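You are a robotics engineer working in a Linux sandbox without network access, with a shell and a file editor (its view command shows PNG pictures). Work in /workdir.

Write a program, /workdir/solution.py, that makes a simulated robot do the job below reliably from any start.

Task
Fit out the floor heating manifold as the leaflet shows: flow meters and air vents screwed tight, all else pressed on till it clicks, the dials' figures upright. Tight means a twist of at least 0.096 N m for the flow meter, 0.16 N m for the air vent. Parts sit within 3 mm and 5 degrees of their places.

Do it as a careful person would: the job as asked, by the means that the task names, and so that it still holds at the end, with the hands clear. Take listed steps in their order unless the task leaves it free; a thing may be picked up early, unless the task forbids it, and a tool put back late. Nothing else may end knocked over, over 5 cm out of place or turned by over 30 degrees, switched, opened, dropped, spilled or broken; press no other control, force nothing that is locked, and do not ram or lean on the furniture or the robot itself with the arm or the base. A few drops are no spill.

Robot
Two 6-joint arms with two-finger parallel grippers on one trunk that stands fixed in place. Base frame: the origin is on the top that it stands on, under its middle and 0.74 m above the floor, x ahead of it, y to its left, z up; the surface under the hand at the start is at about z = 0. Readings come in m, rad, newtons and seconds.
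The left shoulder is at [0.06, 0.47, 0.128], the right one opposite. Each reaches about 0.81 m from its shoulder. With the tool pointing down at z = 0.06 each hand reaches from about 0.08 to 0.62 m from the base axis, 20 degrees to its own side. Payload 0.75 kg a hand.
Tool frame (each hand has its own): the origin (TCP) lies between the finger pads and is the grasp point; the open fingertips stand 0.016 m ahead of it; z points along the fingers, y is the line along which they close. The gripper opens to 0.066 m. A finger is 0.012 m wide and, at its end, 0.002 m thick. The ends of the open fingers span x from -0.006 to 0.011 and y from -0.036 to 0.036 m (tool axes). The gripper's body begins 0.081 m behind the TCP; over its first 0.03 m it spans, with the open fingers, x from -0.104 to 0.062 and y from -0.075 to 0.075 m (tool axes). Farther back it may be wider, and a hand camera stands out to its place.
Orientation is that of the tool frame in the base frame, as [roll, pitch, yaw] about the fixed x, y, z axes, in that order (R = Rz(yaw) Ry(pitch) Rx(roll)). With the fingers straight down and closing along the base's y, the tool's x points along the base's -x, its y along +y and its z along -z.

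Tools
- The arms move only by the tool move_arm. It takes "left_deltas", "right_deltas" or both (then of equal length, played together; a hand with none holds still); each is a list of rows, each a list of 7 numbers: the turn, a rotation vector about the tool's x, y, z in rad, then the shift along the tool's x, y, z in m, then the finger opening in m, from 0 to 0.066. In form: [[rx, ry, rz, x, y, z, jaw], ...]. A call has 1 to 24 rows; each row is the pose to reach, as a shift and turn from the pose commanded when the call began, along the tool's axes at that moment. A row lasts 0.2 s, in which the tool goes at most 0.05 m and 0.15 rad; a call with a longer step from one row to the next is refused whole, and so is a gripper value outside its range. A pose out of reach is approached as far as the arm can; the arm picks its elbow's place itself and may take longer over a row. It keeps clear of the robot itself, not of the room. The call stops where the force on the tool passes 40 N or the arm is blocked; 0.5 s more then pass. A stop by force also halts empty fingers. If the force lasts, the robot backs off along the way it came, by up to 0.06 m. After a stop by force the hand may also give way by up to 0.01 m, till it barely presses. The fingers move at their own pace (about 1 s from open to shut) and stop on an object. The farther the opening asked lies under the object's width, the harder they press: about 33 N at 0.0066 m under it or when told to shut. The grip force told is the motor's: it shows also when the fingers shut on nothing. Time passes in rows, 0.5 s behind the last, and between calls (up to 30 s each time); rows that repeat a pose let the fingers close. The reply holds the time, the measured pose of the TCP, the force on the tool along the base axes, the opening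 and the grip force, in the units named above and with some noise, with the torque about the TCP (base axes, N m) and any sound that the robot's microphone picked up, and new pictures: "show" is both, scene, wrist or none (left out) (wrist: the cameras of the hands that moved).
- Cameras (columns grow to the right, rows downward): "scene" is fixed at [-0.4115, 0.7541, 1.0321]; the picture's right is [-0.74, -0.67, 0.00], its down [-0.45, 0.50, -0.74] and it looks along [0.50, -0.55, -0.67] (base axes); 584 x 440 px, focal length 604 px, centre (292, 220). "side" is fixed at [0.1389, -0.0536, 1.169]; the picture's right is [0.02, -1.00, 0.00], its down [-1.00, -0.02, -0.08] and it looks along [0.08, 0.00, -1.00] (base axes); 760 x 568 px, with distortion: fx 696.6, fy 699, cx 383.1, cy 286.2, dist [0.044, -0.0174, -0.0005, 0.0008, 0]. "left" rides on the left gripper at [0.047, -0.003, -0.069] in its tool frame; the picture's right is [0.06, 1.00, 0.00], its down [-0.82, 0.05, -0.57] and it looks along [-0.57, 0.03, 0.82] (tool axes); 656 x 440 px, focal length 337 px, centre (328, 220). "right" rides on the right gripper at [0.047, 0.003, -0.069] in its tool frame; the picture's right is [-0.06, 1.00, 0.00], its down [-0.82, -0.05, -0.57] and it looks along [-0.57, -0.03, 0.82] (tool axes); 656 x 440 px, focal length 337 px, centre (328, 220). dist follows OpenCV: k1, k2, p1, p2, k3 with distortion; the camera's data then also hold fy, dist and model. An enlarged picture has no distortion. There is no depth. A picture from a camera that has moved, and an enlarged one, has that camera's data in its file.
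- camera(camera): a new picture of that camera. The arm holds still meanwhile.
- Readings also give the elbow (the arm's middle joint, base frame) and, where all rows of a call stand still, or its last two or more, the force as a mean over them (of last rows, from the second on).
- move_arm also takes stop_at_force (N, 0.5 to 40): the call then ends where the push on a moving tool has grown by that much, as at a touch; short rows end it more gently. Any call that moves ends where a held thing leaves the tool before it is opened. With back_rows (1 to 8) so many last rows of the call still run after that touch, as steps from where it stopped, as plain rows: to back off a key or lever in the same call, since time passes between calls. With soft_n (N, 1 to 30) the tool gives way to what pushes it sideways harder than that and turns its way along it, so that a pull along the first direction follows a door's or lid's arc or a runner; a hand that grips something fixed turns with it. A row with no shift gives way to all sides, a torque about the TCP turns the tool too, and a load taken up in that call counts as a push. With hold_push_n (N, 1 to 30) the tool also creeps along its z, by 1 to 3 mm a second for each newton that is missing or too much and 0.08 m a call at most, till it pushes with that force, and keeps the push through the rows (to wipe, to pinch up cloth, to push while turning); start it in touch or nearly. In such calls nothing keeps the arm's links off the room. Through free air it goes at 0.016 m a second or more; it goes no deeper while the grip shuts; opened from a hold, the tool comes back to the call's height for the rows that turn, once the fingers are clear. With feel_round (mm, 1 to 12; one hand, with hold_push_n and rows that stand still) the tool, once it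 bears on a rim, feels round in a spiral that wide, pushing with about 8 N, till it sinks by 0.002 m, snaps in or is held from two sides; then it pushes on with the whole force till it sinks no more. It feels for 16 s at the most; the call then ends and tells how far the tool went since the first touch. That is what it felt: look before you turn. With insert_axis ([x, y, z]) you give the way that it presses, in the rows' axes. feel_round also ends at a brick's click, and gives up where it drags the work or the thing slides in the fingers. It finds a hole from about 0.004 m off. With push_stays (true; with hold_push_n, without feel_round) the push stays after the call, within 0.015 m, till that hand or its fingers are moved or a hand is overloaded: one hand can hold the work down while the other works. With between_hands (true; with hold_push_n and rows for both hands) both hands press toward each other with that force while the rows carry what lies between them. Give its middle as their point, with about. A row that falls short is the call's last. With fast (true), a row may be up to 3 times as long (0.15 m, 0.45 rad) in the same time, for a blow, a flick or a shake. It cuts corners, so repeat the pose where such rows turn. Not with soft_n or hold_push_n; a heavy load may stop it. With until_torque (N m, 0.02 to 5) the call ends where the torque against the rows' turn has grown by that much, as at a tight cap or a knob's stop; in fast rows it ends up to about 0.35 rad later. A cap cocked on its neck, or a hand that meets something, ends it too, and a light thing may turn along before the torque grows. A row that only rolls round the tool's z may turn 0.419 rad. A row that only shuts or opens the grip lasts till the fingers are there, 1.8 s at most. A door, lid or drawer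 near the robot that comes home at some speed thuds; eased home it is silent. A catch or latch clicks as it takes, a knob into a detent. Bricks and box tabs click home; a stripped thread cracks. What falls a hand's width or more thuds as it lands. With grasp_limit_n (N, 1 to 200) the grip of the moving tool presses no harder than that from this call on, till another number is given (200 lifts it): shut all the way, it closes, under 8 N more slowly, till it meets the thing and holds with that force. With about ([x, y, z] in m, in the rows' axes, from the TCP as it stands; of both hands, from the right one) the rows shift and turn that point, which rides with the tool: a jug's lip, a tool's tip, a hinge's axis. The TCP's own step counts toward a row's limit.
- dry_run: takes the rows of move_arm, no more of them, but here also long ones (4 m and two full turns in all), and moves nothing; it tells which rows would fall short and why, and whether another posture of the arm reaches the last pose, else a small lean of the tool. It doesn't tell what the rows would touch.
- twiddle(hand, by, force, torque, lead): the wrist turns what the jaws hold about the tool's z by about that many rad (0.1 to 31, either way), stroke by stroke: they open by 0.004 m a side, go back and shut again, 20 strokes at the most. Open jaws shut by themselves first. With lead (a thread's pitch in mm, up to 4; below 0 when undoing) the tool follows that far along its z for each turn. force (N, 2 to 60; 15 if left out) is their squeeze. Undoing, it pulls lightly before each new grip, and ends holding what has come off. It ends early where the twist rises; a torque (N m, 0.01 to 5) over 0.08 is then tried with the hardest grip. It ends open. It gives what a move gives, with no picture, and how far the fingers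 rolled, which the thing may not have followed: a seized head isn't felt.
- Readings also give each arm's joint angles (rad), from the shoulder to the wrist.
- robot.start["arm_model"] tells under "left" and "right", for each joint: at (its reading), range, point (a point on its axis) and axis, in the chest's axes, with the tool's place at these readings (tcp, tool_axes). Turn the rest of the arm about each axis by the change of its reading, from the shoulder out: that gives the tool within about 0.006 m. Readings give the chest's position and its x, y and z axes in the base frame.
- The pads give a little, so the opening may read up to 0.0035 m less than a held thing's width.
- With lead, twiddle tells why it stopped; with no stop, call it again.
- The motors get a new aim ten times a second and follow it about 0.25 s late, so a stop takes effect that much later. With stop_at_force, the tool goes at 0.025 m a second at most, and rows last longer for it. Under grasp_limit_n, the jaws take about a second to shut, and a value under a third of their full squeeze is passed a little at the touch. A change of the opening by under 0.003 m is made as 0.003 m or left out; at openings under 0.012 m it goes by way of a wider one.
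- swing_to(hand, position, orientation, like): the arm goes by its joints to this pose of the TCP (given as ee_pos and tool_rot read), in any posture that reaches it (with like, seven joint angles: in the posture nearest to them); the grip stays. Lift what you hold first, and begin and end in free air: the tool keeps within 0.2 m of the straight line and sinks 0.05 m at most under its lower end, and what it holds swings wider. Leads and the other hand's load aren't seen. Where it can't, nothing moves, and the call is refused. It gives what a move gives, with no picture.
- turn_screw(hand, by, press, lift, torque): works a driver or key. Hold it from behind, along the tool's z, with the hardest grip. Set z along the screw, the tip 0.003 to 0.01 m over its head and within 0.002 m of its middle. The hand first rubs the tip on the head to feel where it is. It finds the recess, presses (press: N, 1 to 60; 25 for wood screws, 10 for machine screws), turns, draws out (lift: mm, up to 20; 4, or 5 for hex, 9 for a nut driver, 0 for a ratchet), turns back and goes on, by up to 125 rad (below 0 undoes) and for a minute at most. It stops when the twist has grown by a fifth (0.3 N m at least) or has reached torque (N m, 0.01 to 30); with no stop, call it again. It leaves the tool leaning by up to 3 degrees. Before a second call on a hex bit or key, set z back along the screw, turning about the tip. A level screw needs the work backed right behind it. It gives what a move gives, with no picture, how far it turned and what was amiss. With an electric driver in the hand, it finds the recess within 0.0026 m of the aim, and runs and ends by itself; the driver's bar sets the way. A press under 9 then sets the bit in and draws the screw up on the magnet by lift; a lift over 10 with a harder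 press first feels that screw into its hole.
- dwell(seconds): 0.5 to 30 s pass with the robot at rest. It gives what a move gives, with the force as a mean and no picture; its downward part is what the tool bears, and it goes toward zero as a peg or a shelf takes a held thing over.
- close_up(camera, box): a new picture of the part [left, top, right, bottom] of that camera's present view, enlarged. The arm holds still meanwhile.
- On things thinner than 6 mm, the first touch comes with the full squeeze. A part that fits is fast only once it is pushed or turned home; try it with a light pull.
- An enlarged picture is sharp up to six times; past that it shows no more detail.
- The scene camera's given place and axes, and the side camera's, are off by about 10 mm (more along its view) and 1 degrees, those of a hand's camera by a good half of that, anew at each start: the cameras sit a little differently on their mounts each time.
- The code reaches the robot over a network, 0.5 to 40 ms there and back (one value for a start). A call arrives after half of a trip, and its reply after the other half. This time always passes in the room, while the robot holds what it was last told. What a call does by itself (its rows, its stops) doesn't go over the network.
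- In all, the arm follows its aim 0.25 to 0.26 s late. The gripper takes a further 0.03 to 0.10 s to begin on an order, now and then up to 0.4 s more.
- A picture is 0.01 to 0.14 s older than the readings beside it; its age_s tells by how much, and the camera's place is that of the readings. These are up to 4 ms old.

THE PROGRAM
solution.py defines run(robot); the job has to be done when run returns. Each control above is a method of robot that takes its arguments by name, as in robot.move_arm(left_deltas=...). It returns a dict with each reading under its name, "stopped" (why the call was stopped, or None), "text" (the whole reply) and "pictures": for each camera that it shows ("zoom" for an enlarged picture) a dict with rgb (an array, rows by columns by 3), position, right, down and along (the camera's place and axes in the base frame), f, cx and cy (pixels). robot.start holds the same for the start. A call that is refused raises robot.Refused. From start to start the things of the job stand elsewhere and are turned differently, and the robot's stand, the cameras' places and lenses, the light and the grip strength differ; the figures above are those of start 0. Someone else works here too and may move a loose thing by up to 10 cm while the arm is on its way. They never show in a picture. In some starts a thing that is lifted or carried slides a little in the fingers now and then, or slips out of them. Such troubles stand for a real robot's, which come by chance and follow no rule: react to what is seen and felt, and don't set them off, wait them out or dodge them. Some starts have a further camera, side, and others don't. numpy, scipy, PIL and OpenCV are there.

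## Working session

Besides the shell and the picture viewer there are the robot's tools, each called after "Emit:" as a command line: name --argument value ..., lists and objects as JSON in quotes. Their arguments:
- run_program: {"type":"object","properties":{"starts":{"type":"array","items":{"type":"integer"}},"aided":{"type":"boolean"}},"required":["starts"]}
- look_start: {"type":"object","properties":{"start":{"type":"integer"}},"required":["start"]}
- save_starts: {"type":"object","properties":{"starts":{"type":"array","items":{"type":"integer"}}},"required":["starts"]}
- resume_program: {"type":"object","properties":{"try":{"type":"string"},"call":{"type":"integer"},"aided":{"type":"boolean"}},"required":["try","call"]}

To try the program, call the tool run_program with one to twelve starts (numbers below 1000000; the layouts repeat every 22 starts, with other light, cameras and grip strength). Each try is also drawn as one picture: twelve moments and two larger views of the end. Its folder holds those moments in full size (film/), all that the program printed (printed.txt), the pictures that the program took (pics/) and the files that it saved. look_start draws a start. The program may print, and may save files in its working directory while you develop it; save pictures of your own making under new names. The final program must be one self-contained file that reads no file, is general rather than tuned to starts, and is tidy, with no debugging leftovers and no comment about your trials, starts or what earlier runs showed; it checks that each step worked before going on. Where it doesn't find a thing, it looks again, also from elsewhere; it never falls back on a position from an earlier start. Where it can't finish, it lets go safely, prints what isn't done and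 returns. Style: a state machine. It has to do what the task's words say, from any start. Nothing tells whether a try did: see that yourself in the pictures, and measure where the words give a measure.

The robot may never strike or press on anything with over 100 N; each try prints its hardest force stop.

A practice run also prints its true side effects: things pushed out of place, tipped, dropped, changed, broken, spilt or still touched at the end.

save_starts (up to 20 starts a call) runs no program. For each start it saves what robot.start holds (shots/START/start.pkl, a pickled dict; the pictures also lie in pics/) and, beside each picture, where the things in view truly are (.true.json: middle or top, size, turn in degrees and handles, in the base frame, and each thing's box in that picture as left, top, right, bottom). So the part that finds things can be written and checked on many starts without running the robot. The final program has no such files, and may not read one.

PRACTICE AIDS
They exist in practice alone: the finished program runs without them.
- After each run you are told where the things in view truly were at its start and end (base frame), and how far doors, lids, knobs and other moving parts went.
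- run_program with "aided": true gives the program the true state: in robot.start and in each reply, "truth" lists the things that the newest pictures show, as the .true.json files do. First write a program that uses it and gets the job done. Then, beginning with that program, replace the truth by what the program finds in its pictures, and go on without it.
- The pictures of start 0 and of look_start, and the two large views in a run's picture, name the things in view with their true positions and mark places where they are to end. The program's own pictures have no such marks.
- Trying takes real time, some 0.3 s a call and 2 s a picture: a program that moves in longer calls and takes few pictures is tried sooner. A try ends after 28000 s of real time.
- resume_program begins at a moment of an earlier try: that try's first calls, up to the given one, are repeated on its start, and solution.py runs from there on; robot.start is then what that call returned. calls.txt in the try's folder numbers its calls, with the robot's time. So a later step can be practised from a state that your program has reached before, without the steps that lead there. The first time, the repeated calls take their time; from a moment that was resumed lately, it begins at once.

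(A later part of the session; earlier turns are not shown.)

```bash
cd /workdir && cat src/e_hand.py src/f_plan.py
```

```text
# ---------------------------------------------------------------- arm and hand

HANDS = ("left", "right")
SIDE = {"left": 1, "right": -1}
UPPER_ARM, FOREARM, HAND_LENGTH = np.array([0.05955, 0, 0.3]), 0.3, 0.1998
JOINT_RANGE = np.array([[-3.05, 3.05], [-1.81, 1.22], [0.04, 3.10], [-3.05, 3.05], [0.2, 2.19], [-3.05, 3.05]]).T


def shoulder(hand):
    return np.array([0.06, 0.47 * SIDE[hand], 0.128])


def links(hand, q):
    """Upper arm, forearm and tool at these six joint angles, as poses of shoulder, elbow and TCP."""
    upper = Pose(shoulder(hand), about_z(q[0]) @ about_y(q[1]))
    fore = upper @ Pose(UPPER_ARM, about_y(q[2]))
    wrist = fore @ Pose(FOREARM * Z, about_z(q[3]) @ about_y(q[4]) @ about_z(q[5]))
    return upper, fore, wrist.shifted(HAND_LENGTH * wrist.axis)


def forward(hand, q):
    return links(hand, q)[2]


def inverse(hand, pose):
    """The joint angles for a pose of the TCP, elbow up, or None where the arm is too short."""
    x, y, z = pose.p - HAND_LENGTH * pose.axis - shoulder(hand)
    upper, offset = math.hypot(*UPPER_ARM), math.atan2(UPPER_ARM[0], UPPER_ARM[2])
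    cosine = (x * x + y * y + z * z - upper ** 2 - FOREARM ** 2) / (2 * upper * FOREARM)
    if abs(cosine) > 1:
        return None
    bend, waist = math.acos(cosine), math.atan2(y, x)
    lean = math.atan2(math.hypot(x, y), z) - math.atan2(FOREARM * math.sin(bend), upper + FOREARM * cosine)
    M = (about_z(waist) @ about_y(lean + bend)).T @ pose.R
    return np.array([waist, lean - offset, bend + offset, math.atan2(M[1, 2], M[0, 2]),
                     math.acos(min(1, max(-1, M[2, 2]))), math.atan2(M[2, 1], -M[2, 0])])


def jacobian(function, values, step=1e-5):
    """How the pose that a function gives turns and shifts with each of its values."""
    here = function(values)
    columns = []
    for nudge in step * np.eye(len(values)):
        there = function(values + nudge)
        spin = there.R @ here.R.T
        columns.append(np.r_[spin[2, 1], spin[0, 2], spin[1, 0], there.p - here.p] / step)
    return np.array(columns).T


# Cross sections of a finger in mm, in tool axes: z, x from and to, y from and to beyond the half opening.
FINGER = np.array([[16, -0.5, 9.5, -0.6, 2], [0, -6, 13, 0.8, 7.5], [-30, -15.7, 18.9, 3.5, 20.3],
                   [-44, -22, 28, 5, 29], [-66, -26, 33, 5.5, 29]]) * MM


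def finger_hulls(jaw):
    """The corners of the fingers' outer and inner halves, in tool axes."""
    return [np.array([[x, side * (y + jaw / 2), z] for z, *rest in sections for x in rest[:2] for y in rest[2:]])
            for sections in (FINGER[:3], FINGER[2:]) for side in (-1, 1)]


def finger_edges(jaw):
    """The outlines of the fingers as the hand's own camera sees them, in tool axes."""
    pieces = []
    for side in (-1, 1):
        inner, outer, tip, back, front = (np.array([x * MM, side * (y * MM + jaw / 2), z * MM]) for x, y, z in (
            (-0.5, -0.6, 14.6), (9.5, -0.6, 14.6), (9.5, 0.1, 14.6), (-15.7, 3.5, -31.4), (18.9, 20.3, -31.4)))
        for start, end, inward, count in ((tip, front, -side * Y - X, 24), (inner, outer, side * Y - Z, 8),
                                          (inner, back, side * Y + X, 24)):
            share = (np.arange(count)[:, None] + 0.7) / (count + 0.4)
            pieces.append(Edges.of(start + share * (end - start), unit(end - start), inward, "bright"))
    return Edges.join(pieces)


def picture_pose(picture):
    axes = np.array([picture["right"], picture["down"], picture["along"]]).T
    return Pose(picture["position"], Rotation.from_matrix(axes).as_matrix())


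def read_pose(reply, hand):
    return Pose(reply[f"{hand}_ee_pos"], Rotation.from_euler("xyz", reply[f"{hand}_tool_rot"]).as_matrix())


def joint_signs(hand):
    return np.array([-SIDE[hand], 1, 1, -SIDE[hand], 1, -SIDE[hand]])


def read_joints(reply, hand):
    """The six joint readings, refined by the finer reading of the tool's pose."""
    q = np.delete(reply[f"{hand}_joint angles"], 2) * joint_signs(hand)
    weights = np.r_[1, 1, 1, 3, 3, 3]
    slopes = weights[:, None] * jacobian(lambda angles: forward(hand, angles), q)
    miss = weights * forward(hand, q).twist_to(read_pose(reply, hand))
    return q + np.linalg.solve(slopes.T @ slopes + 0.5 * np.eye(6), slopes.T @ miss)


class Calibration:
    """A Kalman filter on where the hands and their cameras truly are, in the manifold's frame.

    Its state is the manifold's place (x, y, z, turn) and, for each hand, the offsets of
    the joints, the error of the camera's mount and a small error that holds near one posture only.
    """
    NEARBY = np.r_[[0.12 * DEG] * 3, [0.5 * MM] * 3]
    FLOOR = np.diag(np.r_[[0.05 * DEG] * 3, [0.15 * MM] * 3] ** 2)

    def __init__(self, start):
        per_hand = np.r_[np.array([1.2, 1, 1.2, 3, 3, 3, 0.5, 0.5, 0.3]) * DEG, [5 * MM] * 3, self.NEARBY]
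        self.covariance = np.diag(np.r_[0.05, 0.08, 1 * MM, 2 * DEG, per_hand, per_hand] ** 2)
        self.state = np.r_[0.33, -0.05, np.zeros(38)]
        self.slot = {hand: [slice(4 + 18 * i + k, 10 + 18 * i + k) for k in (0, 6, 12)] for i, hand in enumerate(HANDS)}
        self.drawn = {hand: read_pose(start, hand).inv @ picture_pose(start["pictures"][hand]) for hand in HANDS}
        self.posture = {hand: np.zeros(6) for hand in HANDS}

    def bench(self, state=None):
        state = self.state if state is None else state
        return Pose(state[:3], about_z(state[3]))

    def offsets(self, hand):
        return self.state[self.slot[hand][0]]

    def nearness(self, hand, q):
        return math.exp(-((q - self.posture[hand]) ** 2).sum() / 0.5)

    def tool(self, hand, q, state=None):
        """Where the TCP is when the joints read q."""
        state = self.state if state is None else state
        offsets, _, nearby = (state[part] for part in self.slot[hand])
        pose = self.bench(state).inv @ forward(hand, q + offsets)
        return pose.twisted(nearby * self.nearness(hand, q), pose.p)

    def mount(self, hand, state=None):
        state = self.state if state is None else state
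        return self.drawn[hand].twisted(state[self.slot[hand][1]], self.drawn[hand].p)

    def camera(self, hand, q, state=None):
        return self.tool(hand, q, state) @ self.mount(hand, state)

    def joints(self, hand, pose):
        """What the joints read when the TCP is at this pose, or None where the arm is too short."""
        offsets, _, nearby = (self.state[part] for part in self.slot[hand])
        q = inverse(hand, self.bench() @ pose)
        if q is not None and (nearness := self.nearness(hand, q - offsets)) > 0.01:
            q = inverse(hand, self.bench() @ pose.twisted(-nearness * nearby, pose.p))
        return None if q is None else q - offsets

    def move_to(self, hand, q):
        part, kept = self.slot[hand][2], self.nearness(hand, q)
        self.state[part] *= kept
        self.covariance[part] *= kept
        self.covariance[:, part] *= kept
        self.covariance[part, part] += np.diag(self.NEARBY ** 2) * (1 - kept ** 2)
        self.posture[hand] = q

    def loosen(self, hand):
        """Allows for a hand being farther off than the earlier views suggest."""
        extra = np.zeros(len(self.state))
        extra[self.slot[hand][0]], extra[self.slot[hand][2]] = 0.25 * DEG, 8 * self.NEARBY
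        self.covariance = self.covariance + np.diag(extra ** 2)

    def seeming(self, camera_at, pivot):
        """Where a fixed point would seem to be to the camera as now believed, given the true state."""
        believed = camera_at(self.state)
        return lambda state: believed @ camera_at(state).inv @ Pose(pivot)

    def spread(self, camera_at, pivot):
        slopes = jacobian(self.seeming(camera_at, pivot), self.state)
        return np.linalg.cholesky(slopes @ self.covariance @ slopes.T + self.FLOOR)

    def absorb(self, camera_at, pivot, fit):
        """Takes in the fit of a model that is known to lie at the origin."""
        seeming, seen = self.seeming(camera_at, pivot), fit.pose @ Pose(pivot)
        information = np.linalg.solve(np.eye(6) + fit.information @ self.FLOOR, fit.information)
        state = self.state
        for _ in range(3):
            slopes = jacobian(seeming, state)
            cross = self.covariance @ slopes.T
            gain = cross @ np.linalg.solve(np.eye(6) + information @ slopes @ cross, information)
            state = self.state + gain @ (seeming(state).twist_to(seen) + slopes @ (state - self.state))
        covariance = self.covariance - gain @ cross.T
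        self.state, self.covariance = state, (covariance + covariance.T) / 2


# ---------------------------------------------------------------- keeping clear

def skin(x0, x1, y0, y1, z0, z1, step=16):
    """Points about a step apart on the faces of a box, from sizes in mm."""
    axes = [np.linspace(a, b, 2 + int((b - a) / step)) for a, b in ((x0, x1), (y0, y1), (z0, z1))]
    points = np.stack(np.meshgrid(*axes), -1).reshape(-1, 3)
    return points[((points == (x0, y0, z0)) | (points == (x1, y1, z1))).any(1)] * MM


def finger_probes():
    """Points on the finger at +y when the grip is shut, and the room that each of them needs."""
    sections = np.array([[-68, -20, 22, 6, 27], [-52, -26, 31, 5.5, 27], [-30, -17, 20, 3.5, 20.3],
                         [0, -8, 13, 0.5, 7.2], [15.5, -5, 10, 0, 2.3]])
    points = []
    for z in (15.5, 11, 6, 0, -7, -15, -24, -34, -44, -54, -66):
        x0, x1, y0, y1 = (np.interp(z, sections[:, 0], column) for column in sections[:, 1:].T)
        points += [(x, y, z) for x in np.linspace(x0, x1, 4) for y in (y0, y1)]
    points = np.array(points) * MM
    return points, np.clip(-points[:, 2] * 0.05, 0, 3 * MM)


FINGER_PROBES, FINGER_ROOM = finger_probes()
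BODY_PROBES = np.concatenate([skin(-22, 25, -76, 76, -102, -75), skin(26, 63, -10, 10, -98, -71),
                              skin(-125, -62, -25, 25, -138, -92, 22), skin(-55, -30, -20, 20, -110, -86, 30)])


AMPLE, GOOD, BEARABLE = 6 * MM, 2 * MM, -4 * MM  # ratings of a pose
STAND_OFF, LIFT, HOVER, ROOMY = 45 * MM, 35 * MM, 10 * MM, 20 * MM
JOINT_WEIGHTS = np.array([1, 1, 1, 0.4, 0.4, 0.3])
LOWEST_JOINTS = JOINT_RANGE[0] + (0, 0, 0.5, 0, 0, 0)  # the elbow stays well bent
SPINS = np.arange(36) * 10 * DEG


def backed(tool, distance):
    return tool.shifted(-distance * tool.axis)


@dataclass
class Strokes:
    """The poses and postures, one of the spins apart, through which a hand turns a screwed part."""
    arm: "Arm"
    tools: tuple
    postures: tuple
    lean: float

    @property
    def angle(self):
        return max(0, len(self.tools) - 1) * SPINS[1]

    @property
    def value(self):
        return self.angle / (1 + 0.6 * abs(self.lean) * self.angle)

    @property
    def path(self):
        """The postures less the first. An upright hand only rolls."""
        path = np.array(self.postures) - self.postures[0]
        return path if self.lean else path * np.eye(6)[5]

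    @property
    def spin(self):
        return 0.135 if self.lean else 0.35


class Space:
    """The room as it is for one arm at one moment: what that arm reaches and what it keeps clear of."""

    def __init__(self, arm, solids):
        self.arm, self.solids = arm, Solids(solids)

    def posture(self, tool, spare=0.0):
        """The joint readings for this pose of the tool, or None if the arm has not that much to spare there."""
        q = self.arm.joints(tool)
        if q is None or (q < LOWEST_JOINTS + spare).any() or (q > JOINT_RANGE[1] - spare).any():
            return None
        return q

    def nearest_posture(self, tool):
        """The same for this pose, drawn toward the shoulder as far as needed."""
        inward = unit((self.arm.calibration.bench().inv(shoulder(self.arm.hand)) - tool.p) * (1, 1, 0))
        postures = (self.posture(tool.shifted(step * 0.015 * inward), 0.05) for step in range(12))
        return next((q for q in postures if q is not None), None)

    def clearance(self, q, jaw, enough, load=None):
        """The room round arm, hand and the balls (points in tool axes, radii) that stand for a held part.

        Room over the table counts fourfold, as its height is known best.
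        """
        _, fore, tool = (self.arm.calibration.bench().inv @ link for link in
                         links(self.arm.hand, q + self.arm.calibration.offsets(self.arm.hand)))
        finger = FINGER_PROBES + jaw / 2 * Y
        fingers, finger_room = np.r_[finger, finger * (1, -1, 1)], np.r_[FINGER_ROOM, FINGER_ROOM]
        limbs = np.r_[fore(np.outer(np.linspace(0, FOREARM, 7), Z)), tool(np.outer((-0.135, -0.165), Z))]
        groups = [(tool(fingers), finger_room), (tool(BODY_PROBES), 4 * MM), (limbs, 48 * MM)]
        if load is not None:
            groups.append((tool(load[0]), load[1]))
        least = KEEP_OUT.clearance(forward(self.arm.hand, q)(np.r_[fingers, BODY_PROBES]), 2 * MM, enough)
        for points, radii in groups:
            over_table = (points[:, 2] - radii).min()
            least = self.solids.clearance(points, radii, min(least, 4 * over_table))
            if least < -6 * MM:
                break
        return least

    def rate(self, tools, jaw, floor=-math.inf):
        """How good it is to pass through these poses: the least clearance, less a little for an awkward posture."""
        postures = [self.posture(tool, 0.09) for tool in tools]
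        if any(q is None or np.abs(q - postures[0]).max() > 1.2 for q in postures):
            return -math.inf
        q, elbow = postures[0], min(q[2] for q in postures)
        awkward = MM * (0.5 * abs(q[3]) + 0.15 * abs(q[5]) + 4 * max(0, 0.95 - q[2]) + 4 * max(0, 0.6 - q[4])
                        + 35 * max(0, 0.75 - elbow) + 8 * abs(tools[0].R[2, 1]))
        least = AMPLE
        for q in postures:
            if least - awkward > floor:
                least = self.clearance(q, jaw, least)
        return least - awkward

    def strokes(self, point, jaw):
        """The best clockwise stroke about the upright through a point: a long one, with little lean."""
        best = Strokes(self.arm, [], [], 0)
        for lean in np.array([0, 12, -12, 22, -22, 32, -32, 42]) * DEG:
            grip = Pose(R=DOWN @ about_y(lean)) @ Pose(-6 * MM * Z)
            ring, run = [], []
            for spin in SPINS:
                tool = Pose(point, about_z(-spin)) @ grip
                q = self.posture(tool, 0.1)
                clear = q is not None and self.posture(backed(tool, STAND_OFF), 0.05) is not None
                ring.append((tool, q) if clear and self.clearance(q, jaw, 3 * MM) > 2 * MM else None)
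            for stop in ring * 2:
                run = [] if not stop else run + [stop] if run and np.abs(stop[1] - run[-1][1]).max() < 0.6 else [stop]
                if len(run) > 3 and (strokes := Strokes(self.arm, *zip(*run), lean)).value > best.value:
                    best = strokes
            if best.angle > np.pi:
                break
        return best

    def vantage(self, centre, distance, worth):
        """The posture, among those that aim the camera at the centre, whose view is worth most, and that worth."""
        mount, best = self.arm.calibration.mount(self.arm.hand), (0, None)
        for yaw in np.arange(12) * np.pi / 6:
            for tilt in np.array([17, 0, -18, 35]) * DEG:
                R = about_z(yaw) @ DOWN @ about_y(tilt)
                tool = Pose(centre - R @ mount(distance * unit(np.array([0, -0.3, 1]))), R)
                q = self.posture(tool, 0.1)
                if q is not None and tool.p[2] > 0.1:
                    effort = 1 + 0.06 * np.abs(q - self.arm.q).sum()
                    value = worth(tool @ mount) / effort
                    if value > best[0] and self.clearance(q, JAW_OPEN, ROOMY) >= ROOMY:
                        best = (value, q)
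        return best

    def ways_up(self, q, clear):
        """The clear paths from a posture straight up, each a step longer than the last, and on to a folded arm."""
        tool, paths = self.arm.calibration.tool(self.arm.hand, q), [[q]]
        for rise in np.arange(0.035, 0.33 - tool.p[2], 0.035):
            last, higher = paths[-1][-1], self.posture(tool.shifted(rise * Z))
            if higher is None or np.abs(higher - last).max() > 0.6 or not clear(last, higher):
                break
            paths.append([*paths[-1], higher])
        folded = np.array([q[0], -0.3, 1.6, 0, 1.6, q[5]])
        return paths + [[*paths[-1], folded]] * clear(paths[-1][-1], folded)

    def route(self, goal, jaw, load=None):
        """Postures through which the arm gets to the goal and the pace at which it may, or None if there is no way.

        The room that the arm needs grows with the distance from either end, and so does its height over the table.
        """
        ends = [(forward(self.arm.hand, q).p, self.clearance(q, jaw, ROOMY, load)) for q in (self.arm.q, goal)]

        def clear(a, b):
            for q in dense([a, b], 0.035):
                place = forward(self.arm.hand, q).p
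                needed = min(pace * ROOMY, *(there - slack + 0.15 * pace * norm(place - end) for end, there in ends))
                lowest = min(0.11, *(end[2] - 0.04 + 2 * pace * norm((place - end)[:2]) for end, _ in ends))
                if place[2] < lowest or self.clearance(q, jaw, needed, load) < needed:
                    return False
            return True

        for pace, slack, rounds in ((1, 1.5 * MM, 0), (0.6, 3 * MM, 150), (0.25, 6 * MM, 600)):
            if path := join([self.ways_up(q, clear) for q in (self.arm.q, goal)], clear, rounds):
                return path, pace
        return None


def length(path):
    return np.abs(np.diff(path, axis=0) * JOINT_WEIGHTS).max(1).sum()


def join(trees, clear, rounds):
    """A clear path out along one of the first tree's paths and back along one of the second's, or None.

    Where the two do not meet, they sprout at random for so many rounds.
    """
    chance, pairs = np.random.default_rng(0), list(itertools.product(*trees))
    for count in range(rounds + 1):
        for out, back in sorted(pairs, key=lambda pair: length(pair[0] + pair[1][::-1]))[:6 if count else None]:
            if clear(out[-1], back[-1]):
                return out[1:] + back[::-1]
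        side, pairs = count % 2, []
        stem = trees[side][chance.integers(len(trees[side]))]
        step = chance.normal(size=6) * chance.uniform(0.03, 0.3) / JOINT_WEIGHTS
        q = np.clip(stem[-1] + step, LOWEST_JOINTS + 0.1, JOINT_RANGE[1] - 0.1)
        if clear(stem[-1], q):
            trees[side].append([*stem, q])
            pairs = [(trees[side][-1], other)[::1 - 2 * side] for other in trees[1 - side]]
    return None


def dense(path, step):
    """Postures along a path, no more than a step apart in any of the long joints, or thrice that in the wrist."""
    return np.concatenate([np.linspace(a, b, 2 + int(length([a, b]) / step))[1:] for a, b in zip(path, path[1:])])
```

```bash
cd /workdir && cat src/g_arm.py src/h_room.py
```

```text
# ---------------------------------------------------------------- moving an arm

COMPLIANCE = np.array([2.2, 2.2, 2.2, 13, 8, 20]) * 1e-3  # rad per N m
WRIST_FRICTION = 0.04  # N m
REST = np.array([0.0, -0.3, 1.6, 0, 1.85, 0])


class Mishap(Exception):
    """A move that could not be made, or that did not end as it should."""


def joint_lag(hand, q, way):
    """How far the command has to lead each joint against sag and friction, moving this way (-1 to 1)."""
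    upper, fore, tool = links(hand, q)
    wrist = fore(FOREARM * Z)
    masses = ((0.8, (upper.p + fore.p) / 2), (0.7, (fore.p + wrist) / 2), (1.0, wrist + tool.R @ [-0.01, 0, 0.07]))
    joints = ((upper.p, Z, 0), (upper.p, upper.R[:, 1], 0), (fore.p, fore.R[:, 1], 1), (wrist, fore.axis, 2),
              (wrist, fore.R @ about_z(q[3])[:, 1], 2), (wrist, tool.axis, 2))
    load = np.array([sum(9.8 * mass * (axis[1] * (centre - point)[0] - axis[0] * (centre - point)[1])
                         for mass, centre in masses[first:]) for point, axis, first in joints])
    friction = 1e-3 * (np.array([1.8, 2.8, 3, 3.5, 4.3, 4]) + 1.5 * np.abs(load))
    return way * friction - COMPLIANCE * load - np.array([0, 0.0021, 0, 0, 0, 0])


class Arm:
    """One arm, moved by its joints so that their friction and give can be allowed for."""

    def __init__(self, robot, hand, calibration):
        self.robot, self.hand, self.calibration = robot, hand, calibration
        self.grip, self.width, self.clicked = JAW_OPEN, 0, False
        self.take(robot.start)
        self.aim, self.in_step = self.q + joint_lag(hand, self.q, 0), False

    def take(self, reply):
        self.q = read_joints(reply, self.hand)
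        self.jaw = reply[f"{self.hand}_opening"]
        self.force = np.array(reply[f"{self.hand}_ft_force"])
        self.twist = -np.array(reply[f"{self.hand}_ft_torque"]) @ read_pose(reply, self.hand).axis
        for sound in re.findall("snap|pop", " ".join(re.findall("heard:.*", reply.get("text", "")))):
            self.clicked = sound == "snap"

    @property
    def tool(self):
        return self.calibration.tool(self.hand, self.q)

    @property
    def at_rest(self):
        return np.abs(self.q - REST)[:3].max() < 0.2

    @property
    def holding(self):
        return self.grip == 0 and abs(self.jaw - self.width + 2 * MM) < 5.5 * MM

    def solids(self, q):
        upper, fore, tool = (self.calibration.bench().inv @ link for link in links(self.hand, q))
        return (placed([box(-45, 100, -45, 45, 0, 340)], upper) + placed([post(0, 0, 48, 0, 340)], fore)
                + placed([box(-125, 63, -76, 76, -200, -70), box(-26, 31, -60, 60, -70, 16)], tool))

    def joints(self, pose):
        return self.calibration.joints(self.hand, pose)

    def reach(self, pose, near):
        q = self.joints(pose)
        if q is None or np.abs(q - near).max() > 1:
            raise Mishap("a pose is out of reach")
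        return q

    def command(self, control, **arguments):
        try:
            reply = control(**arguments)
        except self.robot.Refused as refusal:
            raise Mishap(f"refused: {refusal}") from None
        self.take(reply)
        if reply["stopped"] or "out of reach" in reply["text"]:
            self.aim, self.in_step = self.q, False
            raise Mishap(f"stopped: {reply['stopped']}" if reply["stopped"] else "a pose is out of reach")

    def swing(self, q):
        """Goes to a posture by an absolute command, after which the aim is known exactly."""
        aim = q + joint_lag(self.hand, q, np.tanh((q - self.q) / 0.02))
        pose = forward(self.hand, aim)
        self.command(self.robot.swing_to, hand=self.hand, position=pose.p.tolist(),
                     orientation=Rotation.from_matrix(pose.R).as_euler("xyz").tolist(),
                     like=np.insert(aim * joint_signs(self.hand), 2, 0).tolist())
        self.aim, self.in_step = aim, True

    def send(self, aims, **options):
        """Plays these joint aims, a row each."""
        for batch in np.array_split(np.array(aims), math.ceil(len(aims) / 24)):
            start = forward(self.hand, self.aim).inv
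            steps = [start @ forward(self.hand, aim) for aim in batch]
            rows = np.array([[*turn_vector(step.R), *step.p, min(self.grip, JAW_OPEN)] for step in steps])
            self.command(self.robot.move_arm, **{f"{self.hand}_deltas": rows.tolist()}, **options)
            self.aim = batch[-1]
            if np.abs(self.aim - self.q).max() > 0.15:
                self.aim, self.in_step = self.q, False
                raise Mishap("the arm fell short")

    def play(self, aims, step, spin=0.135):
        """Passes through these aims in rows of about this step and spin, and gives the arm a row to catch up."""
        way = np.array([self.aim, *aims])
        way = np.concatenate([way[:1]] + [np.linspace(a, b, 2 + int(np.abs(b - a).max() / 0.1))[1:]
                                          for a, b in zip(way, way[1:])])
        poses = [forward(self.hand, aim) for aim in way]
        twists = np.array([a.twist_to(b) for a, b in zip(poses, poses[1:])])
        rows = np.max([norm(twists[:, :3]) / spin, norm(twists[:, 3:]) / step,
                       np.abs(np.diff(way[:, :5], axis=0)).max(1) / 0.17], 0)
        rows = np.r_[0, np.cumsum(rows + 1e-6)]
        moments = np.r_[np.linspace(0, rows[-1], 1 + math.ceil(rows[-1]))[1:], rows[-1]]
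        aims = np.array([np.interp(moments, rows, joint) for joint in way.T]).T
        self.send(aims, **({"fast": True} if spin > 0.15 else {}))

    def follow(self, path, step=0.045, spin=0.135, way=0, lead=0):
        """Moves through these postures. way: how the joints that stay still are to lean on their friction."""
        aims, before = [], self.q
        for q in path:
            way = np.clip(way + (q - before) / 0.004, -1, 1)
            lag = joint_lag(self.hand, q, way) + lead
            aims += [before + lag, q + lag]
            before = q
        self.play(aims, step, spin)

    def bearing_down(self, point, force):
        """The way and the lead with which the hand presses straight down through a point with about this force."""
        slopes = jacobian(lambda angles: self.calibration.tool(self.hand, angles), self.q)
        sinking = np.linalg.solve(slopes, np.r_[0, 0, 0, -3 * MM * Z])
        wrench = np.r_[np.cross(point - self.tool.p, -force * Z), -force * Z]
        return {"way": np.clip(sinking / 0.004, -1, 1), "lead": COMPLIANCE * (slopes.T @ wrench)}

    def line(self, goal, step=0.02, within=None):
        """Moves the tool straight to a pose, and then corrects it till it is within so much of it."""
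        start, path = self.tool, [self.q]
        count = 1 + int(norm(goal.p - start.p) / 0.015 + norm(start.twist_to(goal)[:3]) / 0.15)
        for k in range(count):
            path.append(self.reach(start.toward(goal, (k + 1) / count), path[-1]))
        self.follow(path[1:], step)
        for _ in range(3 if within else 0):
            if norm((goal.p - self.tool.p) * (1, 1, 0.4)) > within:
                self.nudge(path[-1])

    def nudge(self, q):
        """A small correction: joints that have to turn back first take up their friction."""
        need, lag = q - self.q, self.aim - self.q
        edge = joint_lag(self.hand, q, 0.85 * np.sign(need))
        self.play([np.where(np.abs(need) < 0.0012, self.aim, q + np.where(need * (edge - lag) > 0, edge, lag))], 2.5 * MM)

    def press(self, tool, point, force):
        q, bearing = self.reach(tool, self.q), self.bearing_down(point, force)
        self.play([q + joint_lag(self.hand, q, bearing["way"]) + bearing["lead"]], 3 * MM)

    def relax(self, force=0):
        """Stops pressing, but for this force."""
        self.play([self.q + joint_lag(self.hand, self.q, 0) + self.bearing_down(self.tool.p, force)["lead"]], 0.03)

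    def settle(self):
        self.send([self.aim])

        self.grip = opening
        self.settle()

    def pinch(self, width):
        """Shuts the fingers on something this wide."""
        self.width = width
        self.set_grip(0)
        self.check_hold()

    def check_hold(self):
        if not self.holding:
            raise Mishap("the part is not in the grip")


# ---------------------------------------------------------------- what is known of the room

@dataclass(eq=False)
class Seat:
    """A place on the manifold. The heights are those of the lower end of its part."""
    name: str
    kind: Kind
    spot: np.ndarray
    home: float          # when it is fitted
    entered: float       # when it rests in the seat, not yet pressed or screwed
    gate: float          # when it stands on the seat's rim
    mouth: float         # when it is just free of the seat
    torque: float = 0.0  # the twist that makes it tight, if it is screwed
    filled: bool = False
    fast: bool = False   # whether its part was heard to click or felt to be tight
    done: bool = False
    tries: int = 0
    turned: float = 0.0
    idle_twists: tuple = (WRIST_FRICTION,)  # what the wrist read while the part turned freely
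    stiff: int = 0                          # how often it has read a tight part's twist

    def at(self, height, spin=0.0):
        return Pose(self.spot + height * Z, about_z(spin))

    @property
    def part(self):
        return Part(self.kind, self.at(self.home if self.fast else self.entered))


def leaflet_seats():
    """All seats, in the order of the leaflet's steps."""
    def seat(where, kind, x, y, home, travel, gate, mouth=None, torque=0.0):
        heights = np.array([home, home + travel, gate, mouth or gate]) * MM
        return Seat(f"{kind.name} {where}", kind, np.array([x, y, 0]) * MM, *heights, torque)

    circuits = list(enumerate(CIRCUITS_Y, 1))
    bars = list(zip(("on the flow bar", "on the return bar"), BARS, (RED_DIAL, BLUE_DIAL)))
    return [*(seat(n, METER, FLOW_X, y, PORT_TOP - 10, 5.5, PORT_TOP, torque=0.096) for n, y in circuits),
            *(seat(n, COLLAR, FLOW_X, y, PORT_TOP, 2, PORT_TOP + 12, PORT_TOP + 53) for n, y in circuits),
            *(seat(bar, VENT, x, VENT_Y, level + VENT_RISE - 10, 4.5, level + VENT_RISE, torque=0.16)
              for bar, (x, level, _), _ in bars),
            *(seat(n, RING, RETURN_X, y, VALVE_SHOULDER, 2, VALVE_TOP) for n, y in circuits),
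            *(seat(n, ACTUATOR, RETURN_X, y, VALVE_SHOULDER + 4, 2, VALVE_SHOULDER + 12) for n, y in circuits),
            *(seat(bar, kind, x, POCKET_Y, level + POCKET_RISE - 19.5, 2, level + POCKET_RISE)
              for bar, (x, level, _), kind in bars)]


class Room:
    """The arms, the seats, the loose parts and the part in the hand, all in the manifold's frame."""

    def __init__(self, robot):
        self.robot, self.calibration = robot, Calibration(robot.start)
        self.arms = [Arm(robot, hand, self.calibration) for hand in HANDS]
        self.seats, self.loose = leaflet_seats(), []
        self.leaflet = Pose(0.2 * X)
        self.held = self.taken = None  # a part as last seen and as first seen, in the axes of the tool that holds it
        self.cells = np.array([(x, y, 0.015) for x in np.arange(-0.46, 0.48, 0.025) for y in np.arange(-0.8, 0.86, 0.025)])
        self.cells[Solids(BENCH_SOLIDS[:2]).gaps(self.cells).min(0) < 0, 2] += BLOCK_TOP * MM
        self.interest = np.zeros(len(self.cells))
        self.setbacks = collections.Counter()  # how often an arm and a grip have not got a part into its seat
        self.sighted = set()  # the hands whose fingers have been found in their pictures
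        for arm in self.arms:
            self.sight_fingers(arm, robot.start["pictures"][arm.hand])

    def on_table(self, points):
        x, y, _ = np.moveaxis(self.calibration.bench()(points), -1, 0)
        return (x > -0.1) & (x < 0.74) & (y > -0.72) & (y < 0.56)

    @property
    def fixtures(self):
        return BENCH_SOLIDS + placed(ROOM_SOLIDS, self.calibration.bench().inv) + placed(LEAFLET_SOLIDS, self.leaflet)

    def standing(self, arm):
        """The solids that are no parts, as they are to this arm."""
        return self.fixtures + [solid for other in self.arms if other is not arm for solid in other.solids(other.q)]

    def part_solids(self, without=()):
        return ([solid for seat in self.seats if seat.filled and seat not in without for solid in seat.part.solids]
                + [solid for part in self.loose if part not in without for solid in part.solids])

    def space(self, arm, *without):
        """The room for an arm to move in, without these parts and seats, the other arm being at rest."""
        resting = [solid for other in self.arms if other is not arm for solid in other.solids(REST)]
        return Space(arm, self.fixtures + resting + self.part_solids(without))

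    def sight_fingers(self, arm, picture):
        """Finds how the camera sits on the hand from where it sees the fingers."""
        mount_at, pivot = functools.partial(self.calibration.mount, arm.hand), np.zeros(3)
        view, spread = View(picture, mount_at()), self.calibration.spread(mount_at, pivot)
        fit = max((view.locate(finger_edges(arm.jaw).placed, Pose(depth * MM * Z), pivot, spread, 80, scales=(0.97, 1, 1.03))
                   for depth in range(-18, 19, 6)), key=lambda fit: fit.share)
        if fit.share > 0.8:
            self.calibration.absorb(mount_at, pivot, fit)
            self.sighted.add(arm.hand)

    def look(self, arm):
        """A new view from this hand. What it shows of the manifold corrects the calibration."""
        arm.settle()
        picture = self.robot.camera(camera=arm.hand)["pictures"][arm.hand]
        if arm.hand not in self.sighted and not self.held:
            self.sight_fingers(arm, picture)
        self.calibration.move_to(arm.hand, arm.q)
        view = View(picture, self.calibration.camera(arm.hand, arm.q))
        for hull in finger_hulls(arm.jaw):
            view.hide(arm.tool(hull), 3)
        fingers = view.hidden.copy()
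        if self.held:
            view.hide((arm.tool @ self.held.pose)(self.held.kind.shape.hull), 8)
        self.anchor(arm, view)
        view.camera, view.hidden = self.calibration.camera(arm.hand, arm.q), fingers
        return view

    def anchor(self, arm, view):
        """Finds the manifold in a view: where the calibration expects it, or else farther off."""
        camera_at = functools.partial(self.calibration.camera, arm.hand, arm.q)
        edges_at, pivot = functools.partial(self.landmarks, arm, view.camera.p), view.camera(0.2 * Z)
        covariance = self.calibration.covariance
        for _ in range(2):
            spread = self.calibration.spread(camera_at, pivot)
            reach = 3 * norm(spread[3:]).max() * view.f / 0.2
            if reach > 14:
                steps = (-1, 0, 1) if reach > 120 else (0,)
                starts = [Pose(np.array([x, y, 0]) * norm(spread[3:])) for x in steps for y in steps]
                fit = max((view.locate(edges_at, start, pivot, spread, min(reach, 140), turns=(-0.08, 0, 0.08),
                                       scales=(0.93, 1, 1.07), shrink=3) for start in starts), key=lambda fit: fit.worth)
            else:
                fit = view.fit(edges_at, Pose(), pivot, spread, (10, 3))
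            view.anchored = fit.count > (300 if reach > 60 else 100) and fit.share > (0.72 if reach > 20 else 0.58)
            if view.anchored:
                return self.calibration.absorb(camera_at, pivot, fit)
            if fit.count < 100:
                break
            self.calibration.loosen(arm.hand)
        self.calibration.covariance = covariance

    def landmarks(self, arm, eye, pose):
        """The edges of the manifold and of the parts fitted to it."""
        local = pose.inv(eye)
        edges = Edges.join([bench_edges(local), *(seat.kind.shape.edges(seat.part.pose, local, 2.5 * MM)
                                                  for seat in self.seats if seat.done)])
        return edges[~Solids(self.standing(arm) + self.part_solids()).covers(edges.point, local)].placed(pose)

    def finder(self, arm, view):
        return Finder(view, self.standing(arm) + self.part_solids(self.loose), self.on_table)

    def missing(self, kind):
        """How many parts of this kind are not accounted for."""
        return (kind.count - sum(seat.filled for seat in self.seats if seat.kind is kind)
                - sum(part.kind is kind for part in self.loose))

    def scan(self, arm, view):
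        """Brings the list of loose parts up to date with a view."""
        finder = self.finder(arm, view)
        for part in sorted(self.loose, key=lambda part: norm(part.middle - finder.eye)):
            in_sight = finder.colour_match(part)[0] * well_seen(part.middle, finder.eye)
            found = finder.again(part) if in_sight > 0.35 else None
            if found:
                finder.claim(found)
                if found.doubt < 1.5 * part.doubt or norm(found.middle - part.middle) > 12 * MM:
                    part.pose, part.doubt = found.pose, found.doubt
                part.merit = max(part.merit, found.merit)
            elif in_sight > 0.75 and norm(part.middle - finder.eye) < 0.4:
                self.lose(part)
        kinds = [kind for kind in KINDS if not all(seat.filled for seat in self.seats if seat.kind is kind)]
        for found in finder.new_parts(kinds):
            twins = [part for part in self.loose if norm((part.middle - found.middle)[:2]) < 16 * MM + part.doubt / 2]
            if all(found.doubt < twin.doubt for twin in twins):
                self.loose = [part for part in self.loose if part not in twins] + [found]
        seen = self.sees(view, finder.standing, self.cells)
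        self.interest[seen] *= np.where(norm(self.cells[seen] - finder.eye) < 0.4, 0.03, 0.3)

    def lose(self, part):
        """Strikes a part off the list and marks the table round it as worth a look."""
        self.loose = [other for other in self.loose if other is not part]
        self.wonder(part.middle)

    def wonder(self, point=None):
        """Makes the table near this point worth a look, or else all of it."""
        open_ground = self.on_table(self.cells) & (Solids(self.fixtures[2:]).gaps(self.cells).min(0) > 0.01)
        if point is None:
            x, y, z = self.calibration.bench()(self.cells).T
            worth = np.where((x > 0) & (y < 0.48) & (y > -0.63) & (z < BLOCK_TOP * MM), 1, 0.25)
        else:
            worth = 8 * np.exp(-(norm((self.cells - point)[:, :2]) / 0.11) ** 2)
        self.interest = np.maximum(self.interest, worth * open_ground)

    @staticmethod
    def sees(view, solids, points):
        """Which of these points a view shows well enough to find a part there."""
        seen = well_seen(points, view.camera.p)
        for shift in (X, -X, Y, -Y):
            seen &= view.shows(view.project(points + 0.018 * shift))
        seen[seen] = ~solids.covers(points[seen], view.camera.p)
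        return seen

    def vantage(self, arms, centre, distance, points, weights):
        """The arm and the posture from which most of these weighted points can be seen, or None."""
        best = (0, None, None)
        keep = (weights > 0.02 * weights.max()) & (norm(points - centre) < 0.4)
        for arm in arms:
            solids = Solids(self.fixtures + self.part_solids(self.loose))
            view = View(self.robot.start["pictures"][arm.hand], self.calibration.mount(arm.hand))
            for hull in finger_hulls(JAW_OPEN):
                view.hide(hull)

            def worth(camera):
                view.camera = camera
                return weights[keep] @ self.sees(view, solids, points[keep])

            value, q = self.space(arm).vantage(centre, distance, worth)
            value *= 0.7 if arm.at_rest else 1
            if value > best[0]:
                best = (value, arm, q)
        return best[1:] if best[0] else None

    def next_vantage(self):
        """Where to look next for loose parts."""
        while self.interest.max() > 0.01:
            near = norm(self.cells[:, None, :2] - self.cells[None, self.interest > 0.01, :2]) < 0.13
            centre = self.cells[((near @ self.interest[self.interest > 0.01]) * self.interest ** 0.25).argmax()]
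            found = (self.vantage(self.arms, centre, 0.33, self.cells, self.interest)
                     or self.vantage(self.arms, centre, 0.22, self.cells, self.interest))
            self.interest[norm(self.cells - centre) < 0.06] *= 0.4 if found else 0
            if found:
                return found
        return None

    def sight_held(self, arm, view):
        """Finds how the part lies in the fingers: as first seen, unless it has slid. Tells whether it was seen."""
        shape = self.held.kind.shape

        def locate(part, sizes, reach, **options):
            pose, spread = arm.tool @ part.pose, np.diag(np.r_[np.array(sizes[:3]) * DEG, np.array(sizes[3:]) * MM])
            return view.locate(lambda there: shape.edges(there, view.camera.p), pose, pose(shape.middle),
                               np.kron(np.eye(2), arm.tool.R) @ spread, reach, **options)

        sure = self.taken.doubt == 0
        fit = locate(self.taken, (0.4, 0.4, 0.4, 0.3, 0.3, 0.3) if sure else (0.7, 0.7, 0.7, 2, 0.6, 2), 4 if sure else 16)
        for slid in (locate(self.held, (1, 4, 1, 1.5, 0.5, 1.5), 10),
                     locate(self.held, (1.5, 8, 1.5, 5, 0.8, 5), 50, turns=(-0.3, -0.15, 0, 0.15, 0.3), scales=(0.88, 1, 1.13))):
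            lead = -0.02 if self.taken.doubt > 5 * MM else 0.13 if slid.share > 0.7 else 0.25
            if slid.share > fit.share + lead:
                fit, sure = slid, False
        if fit.share < 0.4:
            return False
        self.held.pose = self.held.pose.moved_to(arm.tool.inv @ fit.pose)
        if not sure:
            self.taken = Part(self.held.kind, self.held.pose)
        return True

    def sight_seated(self, arm, view, seat):
        """The pose of the part in a seat, or None if it is not seen there."""
        others = Solids(self.standing(arm) + self.part_solids([seat]))

        def edges_at(pose):
            edges = seat.kind.shape.edges(pose, view.camera.p)
            return edges[~others.covers(edges.point, view.camera.p)]

        spread = np.diag([2 * DEG, 2 * DEG, 0.01 * DEG, 0.6 * MM, 0.6 * MM, 3 * MM])
        fit = view.locate(edges_at, seat.part.pose, seat.part.pose.p, spread, 16)
        return fit.pose if fit.share > 0.45 else None
```

```bash
cd /workdir && cat src/i_choose.py
```

```text
# ---------------------------------------------------------------- choosing grips

def best_spin(rate, spins=SPINS):
    """The best rating and its spin. rate(spin, floor) may give up once it is under the floor."""
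    best = (BEARABLE, None)
    for spin in spins:
        if (score := rate(spin, best[0])) > best[0]:
            best = (score, spin)
    return best


@dataclass
class Pick:
    arm: Arm
    part: Part
    grip: Grip
    spin: float
    score: float
    relay: bool = False       # whether the part is to be laid down and taken anew
    shove: np.ndarray = None  # how far the fingers are to move along the table, if they only push the part

    @property
    def tool(self):
        return self.grip.tool(self.part.pose, self.spin)


class Chooser:
    """Chooses arms, parts, grips and seats for one kind of part, in the room as it is now."""

    def __init__(self, room, kind, spoilt=(), gone=None):
        """spoilt: picks that have failed, and that are the last resort. gone: a part to think away."""
        self.room, self.kind, self.spoilt = room, kind, spoilt
        self.seats = [seat for seat in room.seats if seat.kind is kind and not seat.filled]
        self.space = functools.cache(lambda arm, *without: room.space(arm, gone, *without))
        self.seat_for = functools.cache(self.seat_for)

    def rate_visit(self, arm, part, tool, grip, floor):
        """How good this pose of the tool is for taking a loose part or laying it down."""
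        if tool.axis[2] > -0.45:
            return -math.inf
        return self.space(arm, part).rate([tool, backed(tool, STAND_OFF), tool.shifted(LIFT * Z)], grip.opening, floor)

    def blame(self, arm, tool):
        """What is taken off the rating of a pose for the failures at it."""
        return 1.5 * MM * sum(pick.arm is arm and norm(pick.tool.p - tool.p) < 0.01
                              and norm(pick.tool.twist_to(tool)[:3]) < 0.4 for pick in self.spoilt)

    def rate_pick(self, arm, part, grip, spin, floor):
        tool = grip.tool(part.pose, spin)
        return self.rate_visit(arm, part, tool, grip, floor) - self.blame(arm, tool)

    def rate_put(self, arm, seat, grip, spin, floor):
        tools = [grip.tool(seat.at(height), spin) for height in (seat.home, seat.mouth + HOVER)]
        blame = 2.5 * MM * self.room.setbacks[arm, grip]
        return self.space(arm).rate([*tools, backed(tools[0], STAND_OFF)], grip.opening, floor + blame) - blame

    def seat_for(self, arm, grip, spins=tuple(SPINS)):
        """The rating, spin and seat for a part in this grip. Far seats come first, as near parts would bar the way."""
        home = self.room.calibration.bench().inv(shoulder(arm.hand))
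        best = (BEARABLE, None, None)
        for seat in sorted(self.seats, key=lambda seat: seat.tries - norm(seat.spot - home)):
            score, spin = best_spin(functools.partial(self.rate_put, arm, seat, grip), spins)
            if score > best[0]:
                best = (score, spin, seat)
            if best[0] > GOOD:
                break
        return best

    def candidates(self, parts, grips):
        pairs = [(arm, part) for arm in self.room.arms for part in parts]
        bench = self.room.calibration.bench()
        distance = {pair: norm(bench(pair[1].middle) - shoulder(pair[0].hand)) for pair in pairs}
        return [(*pair, grip) for grip in grips for pair in sorted(pairs, key=distance.get) if distance[pair] < 0.8]

    def direct(self, parts):
        """The best pick from which a part goes straight to a seat, or None."""
        best = None
        for arm, part, grip in self.candidates(parts, self.kind.grips):
            def rate(spin, floor):
                score = self.rate_pick(arm, part, grip, spin, floor)
                if part.read and score > floor:
                    return min(score, self.seat_for(arm, grip, (spin,))[0])
                return score

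            if self.seat_for(arm, grip)[0] > (best.score if best else BEARABLE):
                score, spin = best_spin(rate)
                score = min(score, self.seat_for(arm, grip)[0])
                if score > (best.score + 0.5 * MM if best else BEARABLE):
                    best = Pick(arm, part, grip, spin, score)
                if score > GOOD:
                    break
        return best

    def by_way_of_table(self, parts, grips):
        """The best pick from which a part can be laid down where a direct pick gets it, or None."""
        picks = []
        for arm, part, grip in self.candidates(parts, grips):
            score, spin = best_spin(functools.partial(self.rate_pick, arm, part, grip))
            if spin is not None:
                picks.append(Pick(arm, part, grip, spin, score, relay=True))
            if sum(pick.score > GOOD for pick in picks) >= 4:
                break
        picks.sort(key=lambda pick: -min(pick.score, GOOD))
        return next((pick for pick in picks[:8] if self.stage(pick.arm, pick.grip, pick.part)), None)

    def best_pick(self, parts):
        best = self.direct(parts)
        for grips in (self.kind.grips, self.kind.rough):
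            if not best or best.score < 0.5 * MM:
                relay = self.by_way_of_table(parts, grips)
                best = relay if relay and (not best or relay.score > best.score + 1.5 * MM) else best
        return best

    def shoves(self, part, way):
        """The ways in which the fingertips can get behind a part and push it this far."""
        ahead, skin = unit(way), part.pose(part.kind.shape.hull) - part.middle
        behind = np.r_[part.middle[:2], part.lowest] + ((skin @ ahead).min() - 14 * MM) * ahead
        travel = way + 8 * MM * ahead
        for aside, (arm, _, fingers) in itertools.product((0, 5 * MM, -5 * MM), self.candidates([part], FINGERTIPS)):
            spot = Pose(behind + aside * np.cross(Z, ahead))

            def rate(spin, floor):
                tool = fingers.tool(spot, spin)
                score = self.rate_visit(arm, None, tool, fingers, max(floor, 0)) - self.blame(arm, tool)
                stops = [tool.shifted(share * travel) for share in (0.2, 0.4, 0.6, 0.8, 1)]
                return score if score <= max(floor, 0) else min(score, self.space(arm, part).rate(
                    [*stops, backed(stops[-1], STAND_OFF)], fingers.opening, floor))

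            score, spin = best_spin(rate, SPINS[::3])
            if score > 0:
                yield Pick(arm, part, Grip(part.pose.inv @ fingers.tool(spot, spin), 0), 0, score, shove=travel)

    def best_shove(self, part):
        """The shortest push along the table that gets a part out of a tight place and to a good grip, or None."""
        others = Solids(self.room.fixtures + self.room.part_solids([part]))
        skin, afterwards = part.pose(part.kind.shape.dots[0][::3]), Chooser(self.room, self.kind, gone=part)
        least, bearings = min(others.gaps(skin).min(), 0) - 2 * MM, list(SPINS[::3])
        for distance in (0.04, 0.07, 0.1, 0.13, 0.17):
            for bearing in bearings.copy():
                way = distance * heading(bearing)
                there = dataclasses.replace(part, pose=part.pose.shifted(way))
                swept = np.concatenate([skin + share * way for share in np.linspace(0, 1, 12)])
                free = self.room.on_table(there.middle) and others.gaps(swept).min() > least
                if not free or not (pick := next(self.shoves(part, way), None)):
                    bearings.remove(bearing)
                elif (onward := afterwards.best_pick([there])) and onward.score > GOOD:
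                    return pick
        return None

    def choose(self):
        parts = sorted((part for part in self.room.loose if part.kind is self.kind), key=lambda part: -part.merit)
        parts = [part for part in parts if part.on_seat] or parts[:len(parts) + self.room.missing(self.kind)]
        best = self.best_pick(parts)
        if not best or best.score < -1.5 * MM:
            return next(filter(None, (self.best_shove(part) for part in parts if not part.on_seat)), best)
        return best

    def free_spots(self, *without):
        """Open places on the table, those that both arms reach best first."""
        cells = self.room.cells[self.room.on_table(self.room.cells)]
        gaps = Solids(self.room.fixtures + self.room.part_solids(without)).gaps(cells).min(0)
        base = self.room.calibration.bench()(cells)
        cost = np.max([norm(base - shoulder(hand)) for hand in HANDS], 0) - 2 * np.minimum(gaps, 0.07)
        spots = []
        for k in np.argsort(cost):
            if gaps[k] > 0.04 and base[k, 0] > 0.05 and all(norm(cells[k] - spot) > 0.06 for spot in spots):
                spots.append(cells[k])
                yield cells[k]

    def stagings(self, arm, grip, part=None):
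        """Ways to lay down a part in this grip: as the part lying there and the tool's pose."""
        tilts, read = [tilt for tilt in self.kind.rests if tilt < 180], (part or self.room.held).read
        for spot in itertools.islice(self.free_spots(part), 30):
            for tilt, lift in itertools.product(tilts, (1 * MM, 6 * MM)):
                for bearing in np.arange(0, 360, 45 if tilt else 360) * DEG:
                    laid = self.kind.at_rest(spot, tilt, bearing)
                    tool_at = functools.partial(grip.tool, laid.pose.shifted(lift * Z))
                    score, spin = best_spin(lambda spin, floor: self.rate_visit(arm, part, tool_at(spin), grip, floor))
                    if score > 0:
                        yield Part(self.kind, laid.pose @ Pose(R=about_z(spin)), read=read), tool_at(spin)

    def stage(self, arm, grip, part=None):
        """The first of these from which a direct pick gets the part, or None."""
        for count, (laid, tool) in enumerate(itertools.islice(self.stagings(arm, grip, part), 24)):
            onward = self.direct([laid])
            if onward and onward.score > (GOOD if count < 8 else 0):
                return laid, tool
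        return None
```

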